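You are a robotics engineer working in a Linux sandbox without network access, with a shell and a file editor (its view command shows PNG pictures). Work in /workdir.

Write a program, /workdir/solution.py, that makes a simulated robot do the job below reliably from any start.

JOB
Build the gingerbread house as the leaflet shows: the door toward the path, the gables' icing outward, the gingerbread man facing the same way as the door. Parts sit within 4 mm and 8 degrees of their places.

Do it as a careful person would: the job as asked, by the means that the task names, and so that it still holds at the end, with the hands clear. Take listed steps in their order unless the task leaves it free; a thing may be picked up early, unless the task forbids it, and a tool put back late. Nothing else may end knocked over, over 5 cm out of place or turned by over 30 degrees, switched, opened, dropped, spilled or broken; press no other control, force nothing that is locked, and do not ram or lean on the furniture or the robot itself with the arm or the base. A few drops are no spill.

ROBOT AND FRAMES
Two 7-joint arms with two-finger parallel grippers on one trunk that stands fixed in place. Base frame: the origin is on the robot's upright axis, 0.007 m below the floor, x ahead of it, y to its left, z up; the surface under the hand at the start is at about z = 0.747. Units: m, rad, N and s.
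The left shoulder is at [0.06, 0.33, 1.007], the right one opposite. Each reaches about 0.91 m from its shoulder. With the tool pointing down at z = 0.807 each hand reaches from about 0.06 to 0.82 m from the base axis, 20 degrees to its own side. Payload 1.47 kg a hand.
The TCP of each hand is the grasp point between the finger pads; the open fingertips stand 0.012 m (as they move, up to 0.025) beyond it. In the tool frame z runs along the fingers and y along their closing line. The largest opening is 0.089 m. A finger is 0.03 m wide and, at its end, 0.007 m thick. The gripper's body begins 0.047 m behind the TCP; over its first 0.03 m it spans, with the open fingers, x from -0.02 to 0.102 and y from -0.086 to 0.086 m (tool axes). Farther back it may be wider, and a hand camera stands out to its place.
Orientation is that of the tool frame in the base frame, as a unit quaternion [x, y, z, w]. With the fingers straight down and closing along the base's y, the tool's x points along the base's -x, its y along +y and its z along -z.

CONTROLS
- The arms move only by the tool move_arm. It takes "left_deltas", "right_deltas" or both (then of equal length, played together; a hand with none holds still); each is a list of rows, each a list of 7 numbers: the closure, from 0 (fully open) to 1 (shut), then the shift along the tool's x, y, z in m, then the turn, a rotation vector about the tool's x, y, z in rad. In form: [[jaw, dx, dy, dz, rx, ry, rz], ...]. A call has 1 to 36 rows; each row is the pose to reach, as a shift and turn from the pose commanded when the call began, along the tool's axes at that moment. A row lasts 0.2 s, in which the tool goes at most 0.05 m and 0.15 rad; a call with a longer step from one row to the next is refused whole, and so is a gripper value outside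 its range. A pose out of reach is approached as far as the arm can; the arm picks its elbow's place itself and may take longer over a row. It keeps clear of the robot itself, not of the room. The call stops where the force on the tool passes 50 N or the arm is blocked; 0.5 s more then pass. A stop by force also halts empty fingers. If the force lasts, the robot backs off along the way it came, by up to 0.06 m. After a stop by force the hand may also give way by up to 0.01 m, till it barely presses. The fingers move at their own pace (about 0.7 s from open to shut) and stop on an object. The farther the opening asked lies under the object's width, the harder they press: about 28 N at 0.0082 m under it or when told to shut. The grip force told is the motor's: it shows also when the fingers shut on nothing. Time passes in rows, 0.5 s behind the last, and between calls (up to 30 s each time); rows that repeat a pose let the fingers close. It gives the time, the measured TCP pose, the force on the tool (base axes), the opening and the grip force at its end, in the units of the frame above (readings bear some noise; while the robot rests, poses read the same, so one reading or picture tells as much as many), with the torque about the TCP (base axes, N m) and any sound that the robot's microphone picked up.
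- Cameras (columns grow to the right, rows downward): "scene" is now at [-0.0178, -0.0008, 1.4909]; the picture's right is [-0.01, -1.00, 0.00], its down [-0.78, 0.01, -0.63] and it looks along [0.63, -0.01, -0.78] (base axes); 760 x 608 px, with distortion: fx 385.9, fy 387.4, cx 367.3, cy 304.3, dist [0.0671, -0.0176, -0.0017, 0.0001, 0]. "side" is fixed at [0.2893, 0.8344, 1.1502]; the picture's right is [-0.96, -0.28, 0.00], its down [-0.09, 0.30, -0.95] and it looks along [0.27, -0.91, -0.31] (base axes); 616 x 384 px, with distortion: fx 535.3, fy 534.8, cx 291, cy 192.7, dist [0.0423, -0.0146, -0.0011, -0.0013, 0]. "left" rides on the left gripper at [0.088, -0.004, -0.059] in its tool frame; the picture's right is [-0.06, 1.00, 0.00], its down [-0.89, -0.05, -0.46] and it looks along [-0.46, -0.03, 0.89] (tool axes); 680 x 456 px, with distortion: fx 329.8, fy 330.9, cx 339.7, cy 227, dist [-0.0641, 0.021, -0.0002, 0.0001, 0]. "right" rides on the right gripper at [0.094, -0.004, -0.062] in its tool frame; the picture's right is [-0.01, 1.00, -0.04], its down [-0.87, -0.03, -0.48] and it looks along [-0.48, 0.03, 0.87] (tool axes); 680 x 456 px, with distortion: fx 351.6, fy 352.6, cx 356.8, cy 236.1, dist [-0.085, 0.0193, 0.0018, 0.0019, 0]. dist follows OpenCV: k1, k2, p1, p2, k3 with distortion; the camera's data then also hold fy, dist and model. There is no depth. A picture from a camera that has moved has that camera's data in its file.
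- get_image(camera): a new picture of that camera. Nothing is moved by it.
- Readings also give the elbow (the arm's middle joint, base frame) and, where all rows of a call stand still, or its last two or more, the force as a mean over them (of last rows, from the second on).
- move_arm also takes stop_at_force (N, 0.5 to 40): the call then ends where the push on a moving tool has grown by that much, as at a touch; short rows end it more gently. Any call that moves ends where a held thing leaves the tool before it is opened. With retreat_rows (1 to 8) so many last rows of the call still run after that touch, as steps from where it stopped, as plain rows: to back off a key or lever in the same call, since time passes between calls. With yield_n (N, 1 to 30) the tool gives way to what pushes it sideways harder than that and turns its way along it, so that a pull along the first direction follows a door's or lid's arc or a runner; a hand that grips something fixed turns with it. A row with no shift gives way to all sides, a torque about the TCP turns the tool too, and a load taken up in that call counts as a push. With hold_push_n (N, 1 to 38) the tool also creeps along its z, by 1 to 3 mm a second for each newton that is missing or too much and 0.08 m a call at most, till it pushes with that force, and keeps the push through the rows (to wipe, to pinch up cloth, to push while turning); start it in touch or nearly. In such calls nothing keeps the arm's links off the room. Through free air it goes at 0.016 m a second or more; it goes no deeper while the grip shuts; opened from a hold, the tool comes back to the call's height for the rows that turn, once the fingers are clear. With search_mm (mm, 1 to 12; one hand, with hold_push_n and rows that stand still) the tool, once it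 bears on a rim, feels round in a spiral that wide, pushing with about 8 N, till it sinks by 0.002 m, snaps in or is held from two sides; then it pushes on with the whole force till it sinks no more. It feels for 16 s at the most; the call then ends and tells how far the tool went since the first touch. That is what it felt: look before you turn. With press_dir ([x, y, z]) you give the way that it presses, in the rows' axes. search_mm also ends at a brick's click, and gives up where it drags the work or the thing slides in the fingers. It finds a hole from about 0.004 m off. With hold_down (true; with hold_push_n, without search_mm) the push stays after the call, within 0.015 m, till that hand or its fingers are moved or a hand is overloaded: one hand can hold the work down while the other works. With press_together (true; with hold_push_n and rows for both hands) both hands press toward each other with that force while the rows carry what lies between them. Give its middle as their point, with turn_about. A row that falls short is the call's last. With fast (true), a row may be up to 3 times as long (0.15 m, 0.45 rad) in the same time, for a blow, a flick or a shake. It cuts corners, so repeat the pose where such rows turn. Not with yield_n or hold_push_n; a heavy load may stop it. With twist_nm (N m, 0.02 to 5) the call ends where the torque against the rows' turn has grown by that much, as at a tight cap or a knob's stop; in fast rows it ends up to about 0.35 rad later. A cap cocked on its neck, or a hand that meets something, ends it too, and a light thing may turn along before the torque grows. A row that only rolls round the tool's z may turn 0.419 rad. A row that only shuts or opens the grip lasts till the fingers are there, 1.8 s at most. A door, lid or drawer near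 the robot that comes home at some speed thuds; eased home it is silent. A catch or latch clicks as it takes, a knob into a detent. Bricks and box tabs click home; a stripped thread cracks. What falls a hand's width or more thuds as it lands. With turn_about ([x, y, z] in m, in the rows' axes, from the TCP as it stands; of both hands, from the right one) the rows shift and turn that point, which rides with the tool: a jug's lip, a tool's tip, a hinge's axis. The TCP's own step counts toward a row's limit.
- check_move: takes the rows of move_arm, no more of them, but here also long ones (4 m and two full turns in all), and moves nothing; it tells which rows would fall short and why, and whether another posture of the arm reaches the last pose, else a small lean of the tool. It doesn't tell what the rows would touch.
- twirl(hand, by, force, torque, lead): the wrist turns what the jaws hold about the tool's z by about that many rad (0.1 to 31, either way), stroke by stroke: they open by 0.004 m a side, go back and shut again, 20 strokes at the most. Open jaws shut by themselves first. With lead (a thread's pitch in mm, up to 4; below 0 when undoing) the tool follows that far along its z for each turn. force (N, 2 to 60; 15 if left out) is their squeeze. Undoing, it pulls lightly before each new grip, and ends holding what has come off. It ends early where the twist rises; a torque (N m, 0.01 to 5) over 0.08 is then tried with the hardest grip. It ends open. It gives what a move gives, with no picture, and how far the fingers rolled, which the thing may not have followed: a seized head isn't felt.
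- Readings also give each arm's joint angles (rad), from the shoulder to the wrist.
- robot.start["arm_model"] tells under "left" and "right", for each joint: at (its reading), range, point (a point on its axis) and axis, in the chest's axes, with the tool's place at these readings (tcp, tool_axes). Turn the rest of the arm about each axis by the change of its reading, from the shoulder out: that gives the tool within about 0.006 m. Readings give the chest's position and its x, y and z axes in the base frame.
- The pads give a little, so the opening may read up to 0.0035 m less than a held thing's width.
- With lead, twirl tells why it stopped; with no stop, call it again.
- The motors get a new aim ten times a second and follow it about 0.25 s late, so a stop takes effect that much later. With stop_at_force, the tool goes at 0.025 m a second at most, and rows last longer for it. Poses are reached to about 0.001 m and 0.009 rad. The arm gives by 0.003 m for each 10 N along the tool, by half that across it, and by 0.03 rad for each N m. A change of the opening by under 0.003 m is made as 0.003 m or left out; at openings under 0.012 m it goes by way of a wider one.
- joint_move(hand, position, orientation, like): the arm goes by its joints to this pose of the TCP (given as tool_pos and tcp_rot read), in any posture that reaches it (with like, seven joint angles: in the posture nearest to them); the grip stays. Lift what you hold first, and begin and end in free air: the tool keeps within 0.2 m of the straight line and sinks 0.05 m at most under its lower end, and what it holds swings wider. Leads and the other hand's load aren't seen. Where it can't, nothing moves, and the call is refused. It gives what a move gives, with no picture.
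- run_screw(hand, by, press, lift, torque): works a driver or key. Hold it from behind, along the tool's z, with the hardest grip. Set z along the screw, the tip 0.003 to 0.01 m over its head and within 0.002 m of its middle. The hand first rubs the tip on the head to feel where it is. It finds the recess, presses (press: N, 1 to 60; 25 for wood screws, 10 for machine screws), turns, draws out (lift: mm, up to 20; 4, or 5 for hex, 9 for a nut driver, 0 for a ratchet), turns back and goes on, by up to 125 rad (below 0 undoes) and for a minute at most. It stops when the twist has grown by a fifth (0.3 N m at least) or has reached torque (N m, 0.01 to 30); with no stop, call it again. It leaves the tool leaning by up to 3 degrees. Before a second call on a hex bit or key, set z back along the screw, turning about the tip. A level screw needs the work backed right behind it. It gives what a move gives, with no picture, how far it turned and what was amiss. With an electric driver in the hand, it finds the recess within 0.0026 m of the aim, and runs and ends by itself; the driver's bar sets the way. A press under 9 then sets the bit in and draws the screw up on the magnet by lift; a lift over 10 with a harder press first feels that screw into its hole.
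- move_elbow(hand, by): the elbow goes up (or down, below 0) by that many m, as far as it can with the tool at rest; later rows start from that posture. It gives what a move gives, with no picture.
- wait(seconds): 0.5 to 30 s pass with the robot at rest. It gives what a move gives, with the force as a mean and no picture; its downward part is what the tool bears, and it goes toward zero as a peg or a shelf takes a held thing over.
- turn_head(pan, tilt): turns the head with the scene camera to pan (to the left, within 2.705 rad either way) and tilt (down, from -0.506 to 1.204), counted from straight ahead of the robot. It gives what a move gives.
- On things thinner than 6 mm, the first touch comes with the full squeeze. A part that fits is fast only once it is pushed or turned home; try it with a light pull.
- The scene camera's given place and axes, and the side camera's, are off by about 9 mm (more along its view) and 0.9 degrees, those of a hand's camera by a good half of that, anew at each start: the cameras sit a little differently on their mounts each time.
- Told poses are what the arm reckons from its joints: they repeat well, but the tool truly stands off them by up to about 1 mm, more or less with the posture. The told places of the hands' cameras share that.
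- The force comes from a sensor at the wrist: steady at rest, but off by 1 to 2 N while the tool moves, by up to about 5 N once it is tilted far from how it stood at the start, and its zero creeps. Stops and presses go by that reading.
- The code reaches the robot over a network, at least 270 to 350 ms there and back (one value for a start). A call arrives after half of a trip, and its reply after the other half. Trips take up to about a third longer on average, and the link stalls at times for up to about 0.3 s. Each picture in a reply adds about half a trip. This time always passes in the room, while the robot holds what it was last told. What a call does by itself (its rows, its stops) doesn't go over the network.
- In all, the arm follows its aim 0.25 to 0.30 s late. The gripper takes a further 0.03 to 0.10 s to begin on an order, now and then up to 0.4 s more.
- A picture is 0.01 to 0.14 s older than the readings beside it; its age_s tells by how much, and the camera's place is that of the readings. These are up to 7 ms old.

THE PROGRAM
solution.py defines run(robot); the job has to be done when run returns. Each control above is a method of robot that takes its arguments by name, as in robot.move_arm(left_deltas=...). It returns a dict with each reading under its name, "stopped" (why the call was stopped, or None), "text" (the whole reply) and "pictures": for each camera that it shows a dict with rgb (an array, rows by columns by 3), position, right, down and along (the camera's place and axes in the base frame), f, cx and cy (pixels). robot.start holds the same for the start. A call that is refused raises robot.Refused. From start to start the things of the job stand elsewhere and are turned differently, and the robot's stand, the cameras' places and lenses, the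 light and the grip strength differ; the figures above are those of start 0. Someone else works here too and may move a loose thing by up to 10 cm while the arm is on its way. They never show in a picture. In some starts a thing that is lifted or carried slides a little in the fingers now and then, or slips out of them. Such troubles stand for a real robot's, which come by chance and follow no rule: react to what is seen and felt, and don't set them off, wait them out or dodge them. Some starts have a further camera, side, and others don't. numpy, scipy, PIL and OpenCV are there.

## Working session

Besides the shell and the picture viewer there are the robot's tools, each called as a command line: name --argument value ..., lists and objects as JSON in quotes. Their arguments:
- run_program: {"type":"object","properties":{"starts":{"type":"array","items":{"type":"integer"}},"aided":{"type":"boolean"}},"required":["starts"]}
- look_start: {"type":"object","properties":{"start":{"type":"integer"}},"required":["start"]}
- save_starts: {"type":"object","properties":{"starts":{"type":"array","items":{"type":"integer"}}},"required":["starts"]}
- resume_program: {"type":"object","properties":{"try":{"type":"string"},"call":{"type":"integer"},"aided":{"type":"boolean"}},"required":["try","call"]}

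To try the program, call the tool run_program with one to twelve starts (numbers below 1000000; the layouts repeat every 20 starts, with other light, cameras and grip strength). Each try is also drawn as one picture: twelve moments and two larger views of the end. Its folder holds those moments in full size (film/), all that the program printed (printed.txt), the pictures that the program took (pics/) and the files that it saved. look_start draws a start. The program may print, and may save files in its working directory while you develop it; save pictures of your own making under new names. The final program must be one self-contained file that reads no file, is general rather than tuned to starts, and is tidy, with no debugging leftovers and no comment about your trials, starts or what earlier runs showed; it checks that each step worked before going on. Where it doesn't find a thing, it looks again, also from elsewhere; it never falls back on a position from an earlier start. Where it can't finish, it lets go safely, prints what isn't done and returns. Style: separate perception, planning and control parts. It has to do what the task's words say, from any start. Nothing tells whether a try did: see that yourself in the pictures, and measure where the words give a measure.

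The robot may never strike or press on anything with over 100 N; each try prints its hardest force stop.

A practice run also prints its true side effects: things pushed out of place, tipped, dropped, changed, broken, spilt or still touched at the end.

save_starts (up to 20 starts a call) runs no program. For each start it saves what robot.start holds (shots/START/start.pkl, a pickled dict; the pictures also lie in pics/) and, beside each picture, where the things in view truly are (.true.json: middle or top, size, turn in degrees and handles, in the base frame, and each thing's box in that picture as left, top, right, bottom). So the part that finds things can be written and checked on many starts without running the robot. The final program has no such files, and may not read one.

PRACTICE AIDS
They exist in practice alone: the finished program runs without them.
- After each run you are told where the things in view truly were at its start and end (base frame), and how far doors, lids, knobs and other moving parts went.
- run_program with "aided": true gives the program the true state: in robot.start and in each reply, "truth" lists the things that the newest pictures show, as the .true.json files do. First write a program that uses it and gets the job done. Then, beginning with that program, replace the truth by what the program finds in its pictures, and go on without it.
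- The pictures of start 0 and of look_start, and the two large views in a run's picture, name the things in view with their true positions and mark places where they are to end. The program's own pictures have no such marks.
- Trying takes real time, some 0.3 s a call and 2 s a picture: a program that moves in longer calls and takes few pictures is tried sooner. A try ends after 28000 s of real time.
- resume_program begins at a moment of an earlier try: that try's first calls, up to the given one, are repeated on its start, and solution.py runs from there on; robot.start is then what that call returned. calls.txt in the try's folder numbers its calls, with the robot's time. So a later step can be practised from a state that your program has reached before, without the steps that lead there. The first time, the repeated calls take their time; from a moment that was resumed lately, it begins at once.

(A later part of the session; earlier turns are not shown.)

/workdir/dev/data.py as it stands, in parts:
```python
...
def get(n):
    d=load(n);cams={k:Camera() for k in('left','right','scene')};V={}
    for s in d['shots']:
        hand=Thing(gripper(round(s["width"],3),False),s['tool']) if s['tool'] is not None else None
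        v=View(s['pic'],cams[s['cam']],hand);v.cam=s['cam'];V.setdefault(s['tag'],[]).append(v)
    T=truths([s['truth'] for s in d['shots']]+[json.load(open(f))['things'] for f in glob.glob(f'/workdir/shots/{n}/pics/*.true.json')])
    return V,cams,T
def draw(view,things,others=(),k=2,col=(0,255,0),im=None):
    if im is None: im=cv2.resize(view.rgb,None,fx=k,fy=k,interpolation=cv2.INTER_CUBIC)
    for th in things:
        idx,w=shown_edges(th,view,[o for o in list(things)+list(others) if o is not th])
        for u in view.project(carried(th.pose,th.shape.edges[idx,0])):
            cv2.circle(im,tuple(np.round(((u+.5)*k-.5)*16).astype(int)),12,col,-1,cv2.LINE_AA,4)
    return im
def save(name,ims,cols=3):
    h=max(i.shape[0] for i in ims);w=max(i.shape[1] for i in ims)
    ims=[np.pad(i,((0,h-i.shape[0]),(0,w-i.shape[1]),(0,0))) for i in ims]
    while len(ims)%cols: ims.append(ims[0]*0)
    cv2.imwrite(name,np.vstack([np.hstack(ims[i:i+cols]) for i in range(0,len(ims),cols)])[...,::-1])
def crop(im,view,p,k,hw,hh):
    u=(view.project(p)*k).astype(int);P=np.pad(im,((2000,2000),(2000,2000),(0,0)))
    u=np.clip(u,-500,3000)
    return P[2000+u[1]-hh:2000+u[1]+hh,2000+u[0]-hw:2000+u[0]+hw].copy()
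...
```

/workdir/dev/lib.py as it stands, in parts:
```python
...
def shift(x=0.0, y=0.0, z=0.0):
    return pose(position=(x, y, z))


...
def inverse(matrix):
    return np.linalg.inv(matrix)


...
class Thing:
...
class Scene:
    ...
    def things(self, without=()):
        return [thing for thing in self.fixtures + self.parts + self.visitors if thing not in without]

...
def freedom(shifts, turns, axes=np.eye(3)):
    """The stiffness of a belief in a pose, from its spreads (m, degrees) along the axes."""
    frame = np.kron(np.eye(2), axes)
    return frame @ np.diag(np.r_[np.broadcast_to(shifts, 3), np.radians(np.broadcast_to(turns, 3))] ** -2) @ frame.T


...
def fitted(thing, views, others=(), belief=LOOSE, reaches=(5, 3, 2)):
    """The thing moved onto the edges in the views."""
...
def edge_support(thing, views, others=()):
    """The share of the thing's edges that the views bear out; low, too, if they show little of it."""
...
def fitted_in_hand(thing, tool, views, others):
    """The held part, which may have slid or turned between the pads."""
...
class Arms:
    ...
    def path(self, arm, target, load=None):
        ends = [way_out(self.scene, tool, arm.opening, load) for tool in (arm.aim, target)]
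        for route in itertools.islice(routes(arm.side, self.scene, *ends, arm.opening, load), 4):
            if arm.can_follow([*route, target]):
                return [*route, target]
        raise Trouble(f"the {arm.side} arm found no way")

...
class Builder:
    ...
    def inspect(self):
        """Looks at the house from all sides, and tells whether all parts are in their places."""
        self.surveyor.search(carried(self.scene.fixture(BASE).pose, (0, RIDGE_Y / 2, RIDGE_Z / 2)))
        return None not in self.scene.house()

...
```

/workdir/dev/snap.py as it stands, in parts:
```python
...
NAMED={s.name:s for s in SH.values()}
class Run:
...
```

```bash
cd /workdir && cat src/60_job.py; cat dev/trace.py dev/fault.py build.py
```

```text
# Shifts (along and across the part) to try, in turn, when it lands on a rim.
FEELING = ((0, 0), (0, 1), (0, -1), (1, 0), (-1, 0), (1, 1), (-1, -1), (1, -1), (-1, 1), (0, 2), (0, -2), (2, 0),
           (-2, 0))


class Builder:
    """Fills the places in the leaflet's order, one checked move at a time."""

    def __init__(self, robot):
        self.scene = Scene(table=0.745, unseen=0.17)
        self.arms = Arms(robot, self.scene)
        self.surveyor = Surveyor(robot, self.scene, self.arms)
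        self.held = None  # the part in the fingers, with its pose in the tool frame
        self.attempts = [[] for _ in STEPS]  # the moves made for each step; None where there was none to make

    def build(self):
        for arm in self.arms.both.values():
            arm.unwind()
            self.arms.park(arm)
        self.surveyor.find_fixtures()
        self.surveyor.search()
        while None in self.scene.house() or not self.inspect():
            step = self.scene.house().index(None)
            if len(self.attempts[step]) >= 16:
                raise Trouble(f"the {STEPS[step][0].name} would not go in its place")
            self.advance(step)

    def advance(self, step):
        """Moves a part into the step's place, or to where it can be gripped better, or out of the way."""
        move = self.choose(step, list(filter(None, self.attempts[step]))) or self.choose(step, [])
        self.attempts[step].append(move)
        if move is None:
            print(f"{STEPS[step][0].name}: it cannot be gripped where it seems to be")
            return self.surveyor.find_afresh(STEPS[step][0])
        arm = self.arms.both[move.side]
        try:
            if not move.grip.width:
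                return self.drag(arm, move)
            self.take(arm, move)
            self.put(arm, move)
        except Trouble as trouble:
            print(f"{move.part.shape.name}: {trouble}")
            self.recover(arm, move)
        else:
            self.check(arm, move)

    def choose(self, step, earlier):
        """The best move that its arm can make and that does not repeat earlier ones, or None."""
        refused = []
        for move in next_moves(self.scene, step):
            if len(refused) < 25 and not move.repeats(earlier) and not any(map(move.resembles, refused)):
                if self.arms.can_make(move):
                    return move
                refused.append(move)
        return None

    def drag(self, arm, move):
        start, end = move.tools
        arm.open(move.grip.opening)
        self.arms.go(arm, start @ shift(z=-HOVER))
        if not arm.follow([start, shift(z=-0.012) @ start], 0.003, touch=2.5):
            raise Trouble("the fingers missed it")
        arm.stroke((end - start)[:3, 3])
        self.release(arm, move.grip)
        self.surveyor.search(carried(move.entry[-1], move.part.shape.middle))

    def take(self, arm, move):
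        part, grip = move.part, move.grip
        tool = inverse(part.pose) @ move.origin @ grip.tool
        arm.open(grip.opening)
        self.arms.go(arm, part.pose @ tool @ shift(z=-HOVER))
        for back in (0.038, 0.0):
            if self.surveyor.confirm(part, [self.surveyor.picture(arm)]) is False:
                part.false_alarms += 1
                raise Trouble("it is not where it was")
            ahead = part.pose @ tool @ shift(z=(inverse(part.pose @ tool) @ arm.aim)[2, 3])
            if arm.follow([ahead, part.pose @ tool @ shift(z=-back)], 0.008, touch=4):
                if length((arm.aim - part.pose @ tool)[:3, 3]) > 0.003:
                    raise Trouble("the fingers met something")
                arm.follow([shift(z=0.001) @ arm.aim])
        if not arm.close_on(grip.width):
            raise Trouble("the fingers missed it")
        x, _, z = (inverse(arm.pose) @ part.pose @ tool)[:3, 3]
        self.scene.parts.remove(part)
        self.held = Thing(squeezed(part.shape, grip), shift(x, 0, z) @ inverse(grip.tool))
        arm.follow([shift(z=LIFT) @ arm.aim], 0.005)

    def tool_for(self, place):
        return place @ inverse(self.held.pose)

    def load(self, arm):
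        return Thing(self.held.shape, arm.pose @ self.held.pose)

    def sight(self, arm, at_base):
        """Measures the held part, and the base with it. The other hand looks too, unless it is parked."""
        scene, surveyor, base = self.scene, self.surveyor, self.scene.fixture(BASE)
        own, *views = [surveyor.picture(hand) for hand in (arm, self.arms.other(arm.side)) if not hand.parked]
        part = self.load(arm)
        for view in views:
            view.visitor = Thing(gripper(round(arm.width, 3), True), arm.pose)
        others = [*scene.things(without=[base]), part]
        with_base = [view for view in (own, *views) if at_base and visible_share(base, [view], others) > HIDDEN / 2]
        if with_base and not surveyor.confirm_base(with_base[:1], [part]):
            surveyor.relocate(base, with_base)
            raise Trouble("the base is not where it was")
        for view in with_base[1:]:
            anchor(view, base, others)
        found = fitted_in_hand(part, arm.pose, [own, *views], scene.things())
        if views and found.score < 0.7 * DOUBTFUL:
            raise Trouble("it does not show as it was gripped")
        self.held.pose = inverse(arm.pose) @ found.pose

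    def carry(self, arm, place):
        """Brings the held part to the place; if it touches something on the way, it has slid down."""
        for _ in range(4):
            if not self.arms.carry(arm, self.tool_for(place), self.held.points):
                return
            arm.follow([shift(z=0.012) @ arm.aim], 0.005)
            self.surveyor.call_witness(arm, self.load(arm))
            self.sight(arm, False)
        raise Trouble("it keeps meeting something on its way")

    def put(self, arm, move):
        base, shape = self.scene.fixture(BASE), move.part.shape
        *way, seat = [inverse(base.pose) @ place for place in move.entry]
        self.carry(arm, shift(z=0.02) @ move.entry[0])
        self.surveyor.call_witness(arm, self.load(arm))
        self.sight(arm, move.final)
        tools = [self.tool_for(place) for place in move.entry]
        slid = apart(self.held, Thing(shape, inverse(move.grip.tool))) > 0.005
        if move.final and slid and crowding_along(tools, move.grip, self.scene.points(), self.scene.table) >= IMPOSSIBLE:
            raise Trouble("it has slid too far in the fingers")
        if not arm.can_follow(tools):
            self.arms.take_turn(arm.side)
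        for place in way:
            if arm.follow([self.tool_for(base.pose @ place)], 0.006, touch=4):
                raise Trouble("it met something on its way in")
            self.sight(arm, move.final)
        along, across = {STICK: (0.0006, 0.0006), SIDE_WALL: (0.0004, 0.001)}.get(shape, (0.0015, 0.001))
        for x, y in FEELING:
            aside = pose(position=(base.pose @ seat)[:3, :3] @ (x * along, y * across, 0) * (1, 1, 0))
            height = self.lower(arm, aside @ base.pose @ seat)
            if height < 0.0045 or not move.final:
                break
            arm.follow([shift(z=max(0.003, LIFT - height)) @ arm.aim], 0.004)
            self.sight(arm, True)
        else:
            raise Trouble("it does not go in")
        move.part.pose = base.pose @ seat
        self.scene.parts.append(move.part)
        self.release(arm, move.grip)

    def lower(self, arm, place):
        """Lowers the held part until it touches, and tells how high over the place it stays."""
        tool = self.tool_for(place)
        arm.follow([shift(z=max(0.0, (arm.aim - tool)[2, 3])) @ tool], 0.004)
        if not arm.follow([shift(z=-0.007) @ tool], 0.0012, touch=4):
            raise Trouble("nothing bears it")
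        return (arm.pose - tool)[2, 3]

    def release(self, arm, grip):
        self.held = None
        arm.open(grip.opening)
        arm.follow([arm.aim @ shift(z=-HOVER)], 0.012)

    def recover(self, arm, move):
        """Ends with free fingers and with all parts found."""
        if arm.holding:
            with suppress(Trouble):
                self.set_aside(arm, move)
        near = move.part.middle if self.held is None else self.load(arm).middle
        with suppress(Trouble):
            if arm.holding:
                arm.follow([shift(z=-0.2) @ arm.aim], 0.002, touch=3)
        with suppress(Trouble):
            self.release(arm, move.grip)
        self.surveyor.search(near * (1, 1, 0))

    def set_aside(self, arm, move):
        """Backs out of the entry, and sets the held part down on a free place."""
        self.arms.take_turn(arm.side)
        distances = [apart(self.load(arm), Thing(move.part.shape, place)) for place in move.entry[:-1]]
        if min(distances) < 0.035:
            arm.follow([self.tool_for(place) for place in move.entry[np.argmin(distances)::-1]], 0.006, touch=8)
        move.part.pose = self.load(arm).pose
        for entry in ways_to_set_down(self.scene, move.part, arm.side, move.grip)[:4]:
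            if arm.can_follow(trial_path(arm.side, arm.aim, [self.tool_for(entry[-1])])):
                return self.put(arm, replace(move, entry=entry, final=False))

    def check(self, arm, move):
        """Looks at a part that was just let go and at its neighbours; from all sides, if anything seems amiss."""
        scene, surveyor, part = self.scene, self.surveyor, move.part
        outward = part.middle - carried(scene.fixture(BASE).pose, (0, RIDGE_Y - 0.005, 0))
        views = [surveyor.picture(arm)]
        views += surveyor.look(self.arms.take_turn(arm.side), part.middle, 40, bearing(outward), 0.23)
        surveyor.confirm_base(views)
        doubted = surveyor.confirm(part, views) is False or (move.final and part not in scene.house())
        if not doubted and mistaken(part, views, scene.things(without=[part])):
            scene.parts = [other for other in scene.parts
                           if other is not part and {other.shape, part.shape} != set(GABLES)]
        neighbours = [other for other in scene.parts if 0 < length(other.middle - part.middle) < 0.12]
        if doubted or scene.missing() or any(surveyor.seems_moved(other, views) for other in neighbours):
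            surveyor.search(part.middle)

    def inspect(self):
        """Looks at the house from all sides, and tells whether all parts are in their places."""
        self.surveyor.search(carried(self.scene.fixture(BASE).pose, (0, RIDGE_Y / 2, RIDGE_Z / 2)))
        return None not in self.scene.house()

    def finish(self):
        for arm in self.arms.both.values():
            with suppress(Trouble):
                self.arms.park(arm)
        undone = [shape.name for (shape, _), part in zip(STEPS, self.scene.house()) if part is None]
        print("Not in place: " + ", ".join(undone) if undone else "The gingerbread house is built.")


def run(robot):
    builder = Builder(robot)
    try:
        builder.build()
    except Trouble as trouble:
        print(f"Stopped: {trouble}.")
    builder.finish()
import pickle as _pk, time as _time, traceback as _tb
np.set_printoptions(precision=1,suppress=True,linewidth=200)
_LOG=[];_S=dict(t=0,n=0,truth=None,q={},b=None,wait=0);_PICS={};_SNAP=[]
def log(*a): _LOG.append('%d %.0f '%(_S['n'],_S['t'])+' '.join(' '.join(map(str,a)).split()))
def _q(side): return 'q%s'%np.array(_S['q'].get(side,[]))
class Recorder:
    def __init__(s,robot): s.r=robot;s.start=robot.start;s.Refused=robot.Refused;s.rec=[]
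    def __getattr__(s,name):
        def f(**kw):
            _S['n']+=1;t=_time.time()
            try: rep=getattr(s.r,name)(**kw)
            except s.Refused as e: log('REFUSED',e);raise
            _S['wait']+=_time.time()-t
            s.rec.append((_S['n'],name,kw,{k:v for k,v in rep.items() if k not in('pictures',)}));_S['t']=rep.get('time',_S['t'])
            if name=='joint_move': log('untwist',kw['hand'],_q(kw['hand']),'>',np.array(rep[kw['hand']+'_joint angles']))
            for side in SHOULDERS:
                if side+'_joint angles' in rep: _S['q'][side]=rep[side+'_joint angles']
            if name=='get_image':
                _S['truth']=rep.get('truth');p=rep['pictures'][kw['camera']]
                _PICS[_S['n']]=dict(p,cam=kw['camera'],rgb=cv2.imencode('.webp',p['rgb'],[cv2.IMWRITE_WEBP_QUALITY,101])[1] if 0 else cv2.imencode('.png',p['rgb'],[cv2.IMWRITE_PNG_COMPRESSION,1])[1])
            if name=='check_move' and 'fall short' in rep['text']:
                x=rep['text'];log('veto',x[:5],x[x.find('(')+1:].split(';')[0].replace('(1 is at the shoulder)',''),_q(x.split()[0]))
            if name!='check_move':
                snd=[l for l in rep['text'].split('\n') if 'sound' in l.lower() or 'heard' in l.lower()]
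                if snd or (rep.get('stopped') and 'as much as' not in rep['stopped']) or 'out of reach' in rep['text']: log('!!',rep.get('stopped'),snd,'OOR' if 'out of reach' in rep['text'] else '')
            return rep
        return f
def _snap(kind,views=(),**extra):
    sc=_S['b'].scene
    _SNAP.append(dict(kind=kind,n=_S['n'],table=sc.table,unseen=sc.unseen,fixtures=[(t.shape.name,t.pose) for t in sc.fixtures],parts=[(t.shape.name,t.pose) for t in sc.parts],
        views=[(v.n,v.told,v.visitor.pose if v.visitor else None) for v in views],truth=_S['truth'],**extra))
def _vs(thing):
    c=[t for t in _S['truth'] or [] if t['name'].split()[-1]==thing.shape.name.split()[-1]]
    if not c: return 'tilt %.1f'%np.degrees(np.arccos(min(1,thing.pose[2,2])))
    t=min(c,key=lambda t:length(t['centre']-thing.middle))
    return 'T-me %s tilt %d/%.1f'%(((t['centre']-thing.middle)@thing.pose[:3,:3]*1e3),t.get('tilt',0),np.degrees(np.arccos(min(1,thing.pose[2,2]))))
def _d(a,b,c,R):
    d=difference(a,b,c);return '%s%s'%(d[:3]@R*1e3,np.degrees(d[3:]@R))
def _wrap(cls,name):
    def deco(g):
        f=getattr(cls,name) if cls else globals()[name]
        def h(*a,**k): return g(f,*a,**k)
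        setattr(cls,name,h) if cls else globals().__setitem__(name,h)
    return deco
@_wrap(Builder,'build')
def _(f,s): _S['b']=s;return f(s)
@_wrap(View,'__init__')
def _(f,s,p,c,hand=None):
    f(s,p,c,hand);s.n=_S['n']
    if hand: _PICS[s.n].update(tool=hand.pose,width=_S['b'].arms.both[_PICS[s.n]['cam']].width)
@_wrap(Builder,'choose')
def _(f,s,step,*a):
    log('=====',step,STEPS[step][0].name);_snap('plan',step=step);t=_time.time();m=f(s,step,*a)
    if m is None: log('NO MOVE');return m
    T=m.origin@m.grip.tool;U=m.entry[-1]@m.grip.tool
    log('plan',m.side,m.part.shape.name,'w%.0f pen%.1f cost %.1f tilt %.0f>%.0f'%(m.grip.width*1e3,m.grip.penalty,m.cost,np.degrees(np.arccos(-T[2,2].clip(-1,1))),np.degrees(np.arccos(-U[2,2].clip(-1,1)))),'from',m.part.middle*1e3,'' if m.final else 'REGRIP %s'%(m.entry[-1][:3,3]*1e3),'%.0fs'%(_time.time()-t),_q(m.side));return m
@_wrap(None,'refitted')
def _(f,th,views,others):
    _snap('refit',views,name=th.shape.name,pose=th.pose);r=f(th,views,others);log('refit',th.shape.name,len(views),'%.2f'%r.score,_d(r.pose,th.pose,th.middle,th.pose[:3,:3]),_vs(r));return r
@_wrap(None,'refitted_fixture')
def _(f,th,views,*a):
    r=f(th,views,*a);log('fixture',th.shape.name,len(views),'%.2f'%r.score,_d(r.pose,th.pose,th.middle,th.pose[:3,:3]));return r
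@_wrap(None,'fitted_in_hand')
def _(f,th,tool,views,others):
    _snap('hand',views,name=th.shape.name,pose=th.pose,tool=tool,edges=th.shape.edges);r=f(th,tool,views,others);log('hand',len(views),'%.2f'%r.score,_d(r.pose,th.pose,th.middle,th.pose[:3,:3]),_vs(r));return r
@_wrap(None,'mistaken')
def _(f,th,views,others):
    r=f(th,views,others)
    if len(th.shape.icing): log('icing',r,'%.1f'%icing_evidence(th,views,others),[round(float(w.score),1) for s in (GABLES if th.shape in GABLES else [th.shape]) for w in decorations(th,s,views,others)])
    return r
@_wrap(Surveyor,'confirm_base')
def _(f,s,views,o=()):
    b=s.scene.fixture(BASE);P=b.pose;_snap('base',views);r=f(s,views,o);log('base',r,'sh %.2f'%visible_share(b,views,[*s.scene.things(without=[b]),*o]),'%.2f'%support(b,views,[*s.scene.things(without=[b]),*o]),_d(b.pose,P,b.middle,P[:3,:3]));return r
@_wrap(Builder,'lower')
def _(f,s,arm,place):
    r=f(s,arm,place);log('lower %.1f'%(r*1e3),'err',_d(arm.pose@s.held.pose,place,place[:3,3],place[:3,:3]),_q(arm.side));return r
@_wrap(Arm,'close_on')
def _(f,s,w):
    r=f(s,w);log('close',r,s.width,s.squeeze);return r
@_wrap(Arms,'carry')
def _(f,s,arm,target,load):
    r=f(s,arm,target,load);log('carry','TOUCHED' if r else 'ok',arm.pose[:3,3]*1e3);return r
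@_wrap(Surveyor,'scan')
def _(f,s,frame,*a):
    old=list(s.scene.parts);r=f(s,frame,*a);_snap('scan',r[0],corners=r[1])
    log('scan',frame[:3,3]*1e3,len(r[0]),'lost',[p.shape.name for p in old if p not in s.scene.parts]);return r
@_wrap(None,'adopt')
def _(f,scene,guesses,views,least):
    old=list(scene.parts);f(scene,guesses,views,least)
    if scene.missing() or len(old)<11: log('stage',len(guesses),least)
    for p in scene.parts:
        if p not in old: log('found',p.shape.name,p.middle*1e3,'up',p.pose[2,:3].round(2).tolist(),'%.2f %.2f %.2f'%(support(p,views,scene.things(without=[p])),credibility(p,views,scene.things(without=[p])),p.score))
@_wrap(None,'anchor')
def _(f,view,base,others):
    P=view.told;f(view,base,others);log('anchor',_d(view.told,P,base.middle,base.pose[:3,:3]),'slant %.0f'%np.degrees(np.arccos(-view.pose[2,2])))
@_wrap(Trouble,'__init__')
def _(f,s,*a): log('TROUBLE',*a);return f(s,*a)
@_wrap(Builder,'finish')
def _(f,s):
    b=s.scene.fixture(BASE)
    log('final',[(sh.name[:4],((p.middle-carried(b.pose@pl,sh.middle))@b.pose[:3,:3]*1e3).round(1).tolist()) for (sh,pl),p in zip(STEPS,s.scene.house()) if p])
    return f(s)
_run=run
def run(robot):
    r=Recorder(robot);t=_time.time()
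    try: _run(r)
    except Exception: _LOG.append(_tb.format_exc());print(_tb.format_exc()[-600:])
    finally:
        log('END real %.0f waiting %.0f pics %d'%(_time.time()-t,_S['wait'],len(_PICS)));open('log.txt','w').write('\n'.join(_LOG)+'\n');sv=_S['b'].surveyor
        _pk.dump(dict(rec=r.rec,snaps=_SNAP,cams={k:(c.correction,c.white) for k,c in sv.cameras.items()},mounts=sv.mounts),open('rec.pkl','wb'))
        ks=list(_PICS)
        for i in range(0,len(ks),50): _pk.dump({k:_PICS[k] for k in ks[i:i+50]},open('pics%d.pkl'%(i//50),'wb'))
_F=dict(rng=None,armed=False,done=set())
@_wrap(Builder,'advance')
def _(f,s,step):
    if _F['rng'] is None: _F['rng']=np.random.default_rng(int(s.scene.table*1e7))
    _F['armed']=step not in _F['done'] and _F['rng'].random()<0.55;_F['done'].add(step);return f(s,step)
@_wrap(Arms,'carry')
def _(f,s,arm,target,load=None):
    if load is None or not _F['armed']: return f(s,arm,target,load)
    _F['armed']=False;path=next(routes(arm.side,s.scene,arm.aim,target,arm.opening,load));rows=in_steps(path,.012)
    k=_F['rng'].integers(1,len(rows)+1);log('!! INJECT %d/%d'%(k,len(rows)));arm.follow(rows[:k],.012,touch=3.5)
    o=arm.opening;arm.open(min(o+.012,.089));raise Trouble('injected drop')
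import glob,sys
def text(extra=()):
    return ''.join(open(f).read() for f in sorted(glob.glob('/workdir/src/*.py'))).rstrip()+'\n'+''.join('\n\n'+open(f).read() for f in extra)
if __name__=='__main__':
    open('/workdir/solution.py','w').write(text(sys.argv[1:]))
open('/workdir/dev/lib.py','w').write(text())
```

```bash
cd /workdir && cat dev/ed.py dev/brief.sh dev/lg.sh dev/snap.py; ls runs | tail -40; df -h . | tail -1; du -sh runs
```

```text
def sub(f,*pairs):
    f='/workdir/'+f;s=open(f).read()
    for a,b in zip(pairs[::2],pairs[1::2]):
        assert s.count(a)==1,(f,s.count(a),a[:70])
        s=s.replace(a,b)
    open(f,'w').write(s)
def between(f,start,end,new):
    f='/workdir/'+f;s=open(f).read();assert s.count(start)==1,(s.count(start),start)
    i=s.index(start);j=s.index(end,i+1) if end else len(s)
    open(f,'w').write(s[:i]+new+s[j:])
#!/bin/bash
# brief.sh RUNPREFIX : unusual events only
for d in /workdir/runs/$1*; do echo "== $(basename $d) $(grep -c ' lower ' $d/log.txt) lowers, $(grep -c ' plan ' $d/log.txt) plans, $(grep -c ' scan ' $d/log.txt) scans"; grep -E "REGRIP|TROUBLE|!!|NO MOVE|TOUCHED|lost \['|Error|icing True" $d/log.txt | grep -v -E "injected|INJECT|left the tool" | sed 's/ q\[.*//; s/from \[[^]]*\]//; s/REGRIP.*/REGRIP/' | cut -c1-130 | awk '{k=$0; sub(/^[0-9]+ [0-9]+ /,"",k); if(k==p){n++}else{if(n)print "   x"n+1; n=0; print}; p=k} END{if(n)print "   x"n+1}'; done
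#!/bin/bash
awk -v a=$2 -v b=$3 '$1>=a && $1<=b' /workdir/runs/$1/log.txt | grep -v -E " stage | untwist | veto |=====|${4:-zzzz}" | sed 's/ q\[.*//' | cut -c1-160
from data import *
NAMED={s.name:s for s in SH.values()}
class Run:
    def __init__(s,name):
        s.dir=glob.glob(f'/workdir/runs/{name}')[0];s.__dict__.update(pickle.load(open(s.dir+'/rec.pkl','rb')));s.pics={}
        for f in glob.glob(s.dir+'/pics*.pkl'): s.pics.update(pickle.load(open(f,'rb')))
        s.cameras={k:Camera(*v) for k,v in s.cams.items()}
    def rgb(s,n): return cv2.imdecode(s.pics[n]['rgb'],1)
    def view(s,n,told=None,visitor=None):
        p=s.pics[n];v=View(dict(p,rgb=s.rgb(n)),s.cameras[p['cam']],Thing(gripper(round(p['width'],3),False),p['tool']) if 'tool' in p else None);v.n=n
        if told is not None: v.told=told
        if visitor is not None: v.visitor=Thing(gripper(.008,True),visitor)
        return v
    def find(s,kind,n,name=None): return next(x for x in s.snaps if x['kind']==kind and x['n']==n and name in(None,x.get('name')))
    def get(s,kind,n=None,name=None):
        x=kind if isinstance(kind,dict) else s.find(kind,n,name)
        sc=Scene(x['table'],[Thing(NAMED[k],P) for k,P in x['fixtures']],[Thing(NAMED[k],P) for k,P in x['parts']],unseen=x['unseen'])
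        return sc,[s.view(*v) for v in x['views']],x
    def sheet(s,ns,out='/tmp/a.png',cols=2):
        save(out,[s.rgb(n) for n in ns],cols)
032_start20
032_start23
032_start26
032_start29
032_start38
032_start45
032_start48
032_start50
033_start60
033_start61
033_start62
033_start63
033_start64
033_start65
033_start66
033_start67
034_start68
034_start69
034_start70
034_start71
034_start72
034_start73
034_start74
034_start75
034_start76
034_start77
034_start78
034_start79
035_start40
035_start41
035_start42
035_start43
035_start44
035_start46
035_start47
035_start48
035_start49
035_start50
035_start58
035_start59
/dev/vda        252G   16G   66G  20% /
12G	runs
```

```bash
cd /workdir && ls runs | grep 035; bash dev/lg.sh $(ls runs | grep '^035' | grep 58) 845 950
```

```text
035_start40
035_start41
035_start42
035_start43
035_start44
035_start46
035_start47
035_start48
035_start49
035_start50
035_start58
035_start59
845 1694 base True sh 0.28 0.96 [0.2 0. 0.1][ 0. -0. -0.1]
845 1694 anchor [-1. -0.1 0.5][ 0. -0. 0.] slant 64
845 1694 hand 2 0.71 [ 0.1 -0. -0. ][-0. 0. -0.] T-me [-0.7 0. 0.6] tilt 3/0.2
848 1698 base True sh 0.22 1.38 [-0. -0.3 0. ][ 0. -0. 0.1]
848 1698 anchor [-0.9 -0.4 0.3][ 0. -0. 0.] slant 64
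848 1698 hand 2 0.74 [ 0. 0. -0.][ 0. -0. 0.] T-me [-0.7 -0.6 0.3] tilt 3/0.2
850 1705 lower 9.1 err [ 1.8 -0. 9.1][ 0. -0.3 -0.4]
853 1706 base True sh 0.22 1.39 [ 0.1 -0.1 0. ][-0. -0. -0.]
853 1706 anchor [-1.1 -0.5 0.3][ 0. -0. -0.] slant 64
853 1706 hand 2 0.75 [-0. 0. -0.][ 0. 0. -0.] T-me [-1.1 -0. 0.3] tilt 3/0.1
855 1714 lower -1.9 err [-0.1 0.5 -1.8][ 0.2 -0.2 -0.2]
864 1730 base True sh 0.67 1.12 [-0.1 0.2 0.3][-0. -0. 0.1]
864 1730 refit gingerbread man 2 1.02 [-0.5 0.4 -0.2][-0.1 0.1 -0.1] T-me [ 0.1 -0.1 0.1] tilt 0/0.2
864 1730 icing False 13.5 [13.5, 0.0]
864 1730 refit roof panel 2 0.97 [0.2 0.1 0.1][ 0.6 -0.1 0.3] T-me [-0.4 0.1 -0. ] tilt 35/35.2
865 1730 plan left tree w8 pen0.0 cost 0.0 tilt 0>0 from [421.7 263.4 794.6] 9s
869 1741 refit tree 1 1.57 [-0.4 0.4 -0. ][ 0.1 -0.2 -0.3] T-me [-0.1 -0.6 0.4] tilt 0/0.5
871 1744 refit tree 1 1.54 [-0.3 -0.2 -0. ][ 0.1 -0.1 0.1] T-me [ 0.2 -0.4 0.4] tilt 0/0.5
873 1749 close True 0.0077 23.1
877 1765 carry ok [534.8 93.9 854.5]
881 1769 base True sh 0.32 1.08 [-1.9 -0.7 -0. ][ 0. -0. 0.1]
881 1769 anchor [ 0.3 1.1 -0. ][-0. 0. 0.1] slant 46
881 1769 hand 2 1.00 [ 3.5 -0.4 -4. ][ 0.2 -1.3 -0.1] T-me [-3.3 0.5 -0.6] tilt 0/1.1
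885 1774 base True sh 0.29 1.00 [-0. -0.3 -0. ][ 0. -0. -0.1]
885 1774 anchor [ 0.3 0.8 -0.1][-0. 0. -0.] slant 46
885 1774 hand 2 1.04 [ 0. -0. 0.][ 0.1 -0. -0. ] T-me [-2.6 0.4 -0.7] tilt 0/0.2
888 1779 base True sh 0.37 1.02 [0.3 0.7 0. ][ 0. -0. 0.2]
888 1779 anchor [0.3 1.4 0.2][-0. -0. 0.1] slant 46
888 1779 hand 2 1.00 [-0.1 0. 0. ][ 0. 0. -0.] T-me [-2.7 0.5 -0.9] tilt 0/0.2
890 1785 lower 12.3 err [ 0.3 -0.1 12.3][-0.3 -0. 0.2]
893 1786 base True sh 0.37 0.96 [-0. 0. 0.][ 0. -0. 0.]
893 1786 anchor [0.3 1.4 0.1][-0. -0. 0.2] slant 46
893 1786 hand 2 1.01 [-0. -0. 0.][-0. 0. 0.] T-me [-2.9 0.3 -1.4] tilt 1/0.3
895 1792 lower 12.1 err [ 0.2 0.2 12.1][0.2 0.3 0.3]
898 1794 base True sh 0.38 1.00 [ 0.1 -0.1 -0. ][ 0. -0. 0.1]
898 1794 anchor [-0.4 1.3 0.1][-0. -0. 0.1] slant 46
898 1794 hand 2 1.01 [-0.7 0.1 -0.2][ 0. 0.6 -0.1] T-me [-2.1 0.1 -0.5] tilt 1/1.0
900 1800 lower 12.1 err [-0.1 -0.3 12.1][ 0. 0.1 -0.1]
903 1802 base True sh 0.37 1.05 [-0.2 0. 0. ][ 0. -0. -0.1]
903 1802 anchor [0.3 1.4 0.1][-0. 0. 0.1] slant 46
903 1802 hand 2 0.95 [0.1 0. 0.1][ 0.1 -0. 0.1] T-me [-2.1 0.5 -0.6] tilt 0/0.3
905 1807 lower 12.2 err [ 0.2 0.4 12.2][0.1 0.1 0.2]
908 1809 base True sh 0.39 1.03 [ 0.2 -0.3 -0. ][ 0. -0. 0.1]
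908 1809 anchor [0. 1.2 0.1][-0. -0. 0.2] slant 46
908 1809 hand 2 0.99 [ 0.1 0. -0. ][ 0. -0. -0.] T-me [-2.2 0.4 -0.5] tilt 0/0.3
910 1814 lower 12.2 err [ 0.2 0.2 12.2][-0.4 -0.2 0. ]
913 1816 base True sh 0.37 0.96 [-0.2 0.3 0. ][ 0. -0. -0.1]
913 1816 anchor [0.3 1.5 0.2][-0. -0. 0.1] slant 46
913 1816 hand 2 1.00 [ 0.1 -0. 0. ][ 0.1 -0. 0.1] T-me [-2.5 0.3 -1.1] tilt 1/0.3
915 1822 lower 12.2 err [ 0.5 0.1 12.2][-0.1 -0.1 -0.1]
918 1823 base True sh 0.39 1.01 [ 0.1 -0.1 -0. ][ 0. -0. 0.1]
918 1823 anchor [0.3 1.4 0.1][-0. -0. 0.2] slant 46
918 1823 hand 2 0.98 [ 0.1 -0. -0. ][ 0. -0. -0.] T-me [-2.7 0.3 -0.8] tilt 1/0.0
920 1829 lower 12.2 err [-0. 0. 12.2][-0.1 -0. -0.1]
923 1831 base True sh 0.36 0.95 [-0.1 -0.1 0. ][ 0. -0. -0.1]
923 1831 anchor [0.4 1.3 0.1][-0. 0. 0.1] slant 46
923 1831 hand 2 1.07 [ 0. -0. 0.1][ 0.1 -0. 0. ] T-me [-2.7 0.5 -1.3] tilt 1/0.1
925 1836 lower 12.1 err [ 0.6 0. 12.1][-0. -0. -0.]
928 1838 base True sh 0.38 1.03 [0.1 0.3 0. ][ 0. -0. 0.]
928 1838 anchor [0.2 1.6 0.2][-0. -0. 0.1] slant 46
928 1838 hand 2 1.07 [0. 0. 0.1][0. 0. 0.1] T-me [-2.6 0.5 -0.6] tilt 1/0.1
930 1844 lower 12.3 err [ 0.2 -0.1 12.3][ 0. -0. 0.]
933 1845 base True sh 0.38 0.99 [-0.1 -0.2 -0. ][ 0. -0. 0.1]
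933 1845 anchor [0.3 1.4 0.2][-0. -0. 0.2] slant 46
933 1845 hand 2 1.05 [ 0. -0. -0.][ 0. 0. -0.1] T-me [-2.3 0. -1.1] tilt 1/0.1
935 1851 lower 12.4 err [ 0.4 0.4 12.4][ 0. -0. -0.1]
938 1853 base True sh 0.38 1.04 [ 0.2 -0.1 -0. ][ 0. -0. 0.1]
938 1853 anchor [-0.7 1.1 0.2][-0. -0. 0.1] slant 46
938 1853 hand 2 1.00 [-0.1 -0. -0. ][ 0. 0. -0.1] T-me [-2.1 0.8 -1.1] tilt 1/0.1
940 1858 lower 12.1 err [-0.3 0.2 12.1][ 0.1 0. -0.3]
943 1860 base True sh 0.36 1.02 [-0.2 -0.1 0. ][ 0. -0. -0.1]
943 1860 anchor [0.4 1.2 0.1][-0. 0. 0.1] slant 46
943 1860 hand 2 0.99 [0. 0. 0.][ 0. -0. 0.] T-me [-1.9 1.2 -0.7] tilt 1/0.2
945 1868 lower 0.5 err [0.7 0.4 0.5][ 0.2 -0.1 -0.1]
```

```bash
cd /workdir/dev && cat data.py | head -60; cat > /tmp/t1.py <<'E'
import sys;sys.path.insert(0,'/workdir/dev')
from snap import *
r=Run('035_start58');sc,views,x=r.get('hand',881)
sh=copy(NAMED[x['name']]);sh.edges=x['edges'];th=Thing(sh,x['pose'])
f=fitted_in_hand(th,x['tool'],views,sc.things());print(f.score)
for dx in (-.002,0,.002,.0035):
  for dz in (-.003,-.0046,-.006):
    g=fitted(Thing(sh,x['pose']@shift(dx,0,dz)),views,sc.things(),freedom(.0005,(.5,.5,1),x['tool'][:3,:3]),(4,3,2))
    print(dx,dz,round(g.score,2),(inverse(x['pose'])@g.pose)[:3,3].round(4)*1e3,[round(edge_support(g,[v],sc.things()),2) for v in views])
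g=Thing(sh,x['pose']@shift(.0002,0,-.0046))
import inspect;print(inspect.signature(draw),inspect.signature(crop))
E
python3 /tmp/t1.py
```

```text
import pickle,glob,sys,json
sys.path.insert(0,'/workdir/dev')
import numpy as np,cv2
RUN={n:(f'016_start{n}' if n in(2,4,7) else f'017_start{n}' if n<12 else f'018_start{n}') for n in range(20)}
def load(n):
    d=pickle.load(open(f'/workdir/runs/{RUN[n]}/shots.pkl','rb'))
    for s in d['shots']: s['pic']['rgb']=cv2.imdecode(s['pic']['rgb'],1)
    d['start']=pickle.load(open(f'/workdir/shots/{n}/start.pkl','rb'))
    return d
from lib import *
SH={'house base':BASE,'gingerbread board':RACK_BOARD,'roof board':ROOF_BOARD,'gingerbread leaflet':LEAFLET,'door gable':DOOR_GABLE,'window gable':WINDOW_GABLE,'side wall':SIDE_WALL,'roof panel':ROOF_PANEL,'gingerbread chimney':CHIMNEY,'gingerbread tree':TREE,'gingerbread man':MAN,'peppermint stick':STICK}
def thing_of(t):
    sh=SH[t['name']];z=t['foot_top_z'][0]+{BASE:SLAB,RACK_BOARD:BOARD,ROOF_BOARD:BOARD}.get(sh,0)
    th=Thing(sh,shift(*t['centre'][:2],z)@turn('z',t['yaw']));th.t=t
    return th
def truths(lists):
    out={}
    for l in lists:
        for t in l or []:
            if t['name'] in SH: out[(t['name'],round(t['centre'][0],2),round(t['centre'][1],2))]=t
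    return [thing_of(t) for t in out.values()]
def get(n):
    d=load(n);cams={k:Camera() for k in('left','right','scene')};V={}
    for s in d['shots']:
        hand=Thing(gripper(round(s["width"],3),False),s['tool']) if s['tool'] is not None else None
        v=View(s['pic'],cams[s['cam']],hand);v.cam=s['cam'];V.setdefault(s['tag'],[]).append(v)
    T=truths([s['truth'] for s in d['shots']]+[json.load(open(f))['things'] for f in glob.glob(f'/workdir/shots/{n}/pics/*.true.json')])
    return V,cams,T
def draw(view,things,others=(),k=2,col=(0,255,0),im=None):
    if im is None: im=cv2.resize(view.rgb,None,fx=k,fy=k,interpolation=cv2.INTER_CUBIC)
    for th in things:
        idx,w=shown_edges(th,view,[o for o in list(things)+list(others) if o is not th])
        for u in view.project(carried(th.pose,th.shape.edges[idx,0])):
            cv2.circle(im,tuple(np.round(((u+.5)*k-.5)*16).astype(int)),12,col,-1,cv2.LINE_AA,4)
    return im
def save(name,ims,cols=3):
    h=max(i.shape[0] for i in ims);w=max(i.shape[1] for i in ims)
    ims=[np.pad(i,((0,h-i.shape[0]),(0,w-i.shape[1]),(0,0))) for i in ims]
    while len(ims)%cols: ims.append(ims[0]*0)
    cv2.imwrite(name,np.vstack([np.hstack(ims[i:i+cols]) for i in range(0,len(ims),cols)])[...,::-1])
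def crop(im,view,p,k,hw,hh):
    u=(view.project(p)*k).astype(int);P=np.pad(im,((2000,2000),(2000,2000),(0,0)))
    u=np.clip(u,-500,3000)
    return P[2000+u[1]-hh:2000+u[1]+hh,2000+u[0]-hw:2000+u[0]+hw].copy()
np.set_printoptions(precision=2,suppress=True,linewidth=200)
def getc(n):
    V,cams,T=get(n);B,c=pickle.load(open('/workdir/dev/cal.pkl','rb'))[n]
    for k in c: cams[k].correction=c[k]
    for t in T:
        if t.shape is BASE: t.pose=B
    return V,cams,T
def one(T,sh): return next((t for t in T if t.shape is sh),None)
0.9965104455953353
-0.002 -0.003 0.66 [-1.8  0.1 -2.9] [np.float64(0.36), np.float64(0.12)]
-0.002 -0.0046 0.53 [-2.   0.1 -4.6] [np.float64(0.32), np.float64(0.07)]
-0.002 -0.006 0.53 [-2.  0. -6.] [np.float64(0.32), np.float64(0.07)]
0 -0.003 0.73 [ 0.   0.2 -2.9] [np.float64(0.37), np.float64(0.18)]
0 -0.0046 0.65 [ 0.   0.  -4.6] [np.float64(0.35), np.float64(0.13)]
0 -0.006 0.79 [-0. -0. -6.] [np.float64(0.49), np.float64(0.1)]
0.002 -0.003 0.77 [ 2. -0. -3.] [np.float64(0.31), np.float64(0.26)]
0.002 -0.0046 0.8 [ 2.1 -0.  -4.5] [np.float64(0.35), np.float64(0.24)]
0.002 -0.006 0.73 [ 2.1 -0.1 -6. ] [np.float64(0.38), np.float64(0.16)]
0.0035 -0.003 0.84 [ 3.4 -0.2 -3.1] [np.float64(0.33), np.float64(0.28)]
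0.0035 -0.0046 0.99 [ 3.5 -0.2 -4.6] [np.float64(0.34), np.float64(0.38)]
0.0035 -0.006 0.88 [ 3.6 -0.2 -5.9] [np.float64(0.35), np.float64(0.3)]
(view, things, others=(), k=2, col=(0, 255, 0), im=None) (im, view, p, k, hw, hh)
```

```bash
cd /workdir/dev && cat >> /tmp/t1.py <<'E'
ims=[]
for v in views:
    for t in (f,g):
        im=draw(v,[t],sc.things(),k=3,col=(255,0,255));ims.append(crop(im,v,f.middle,3,330,270))
save('/tmp/a.png',ims,2)
E
python3 /tmp/t1.py >/dev/null
```

```text
(no output)
```

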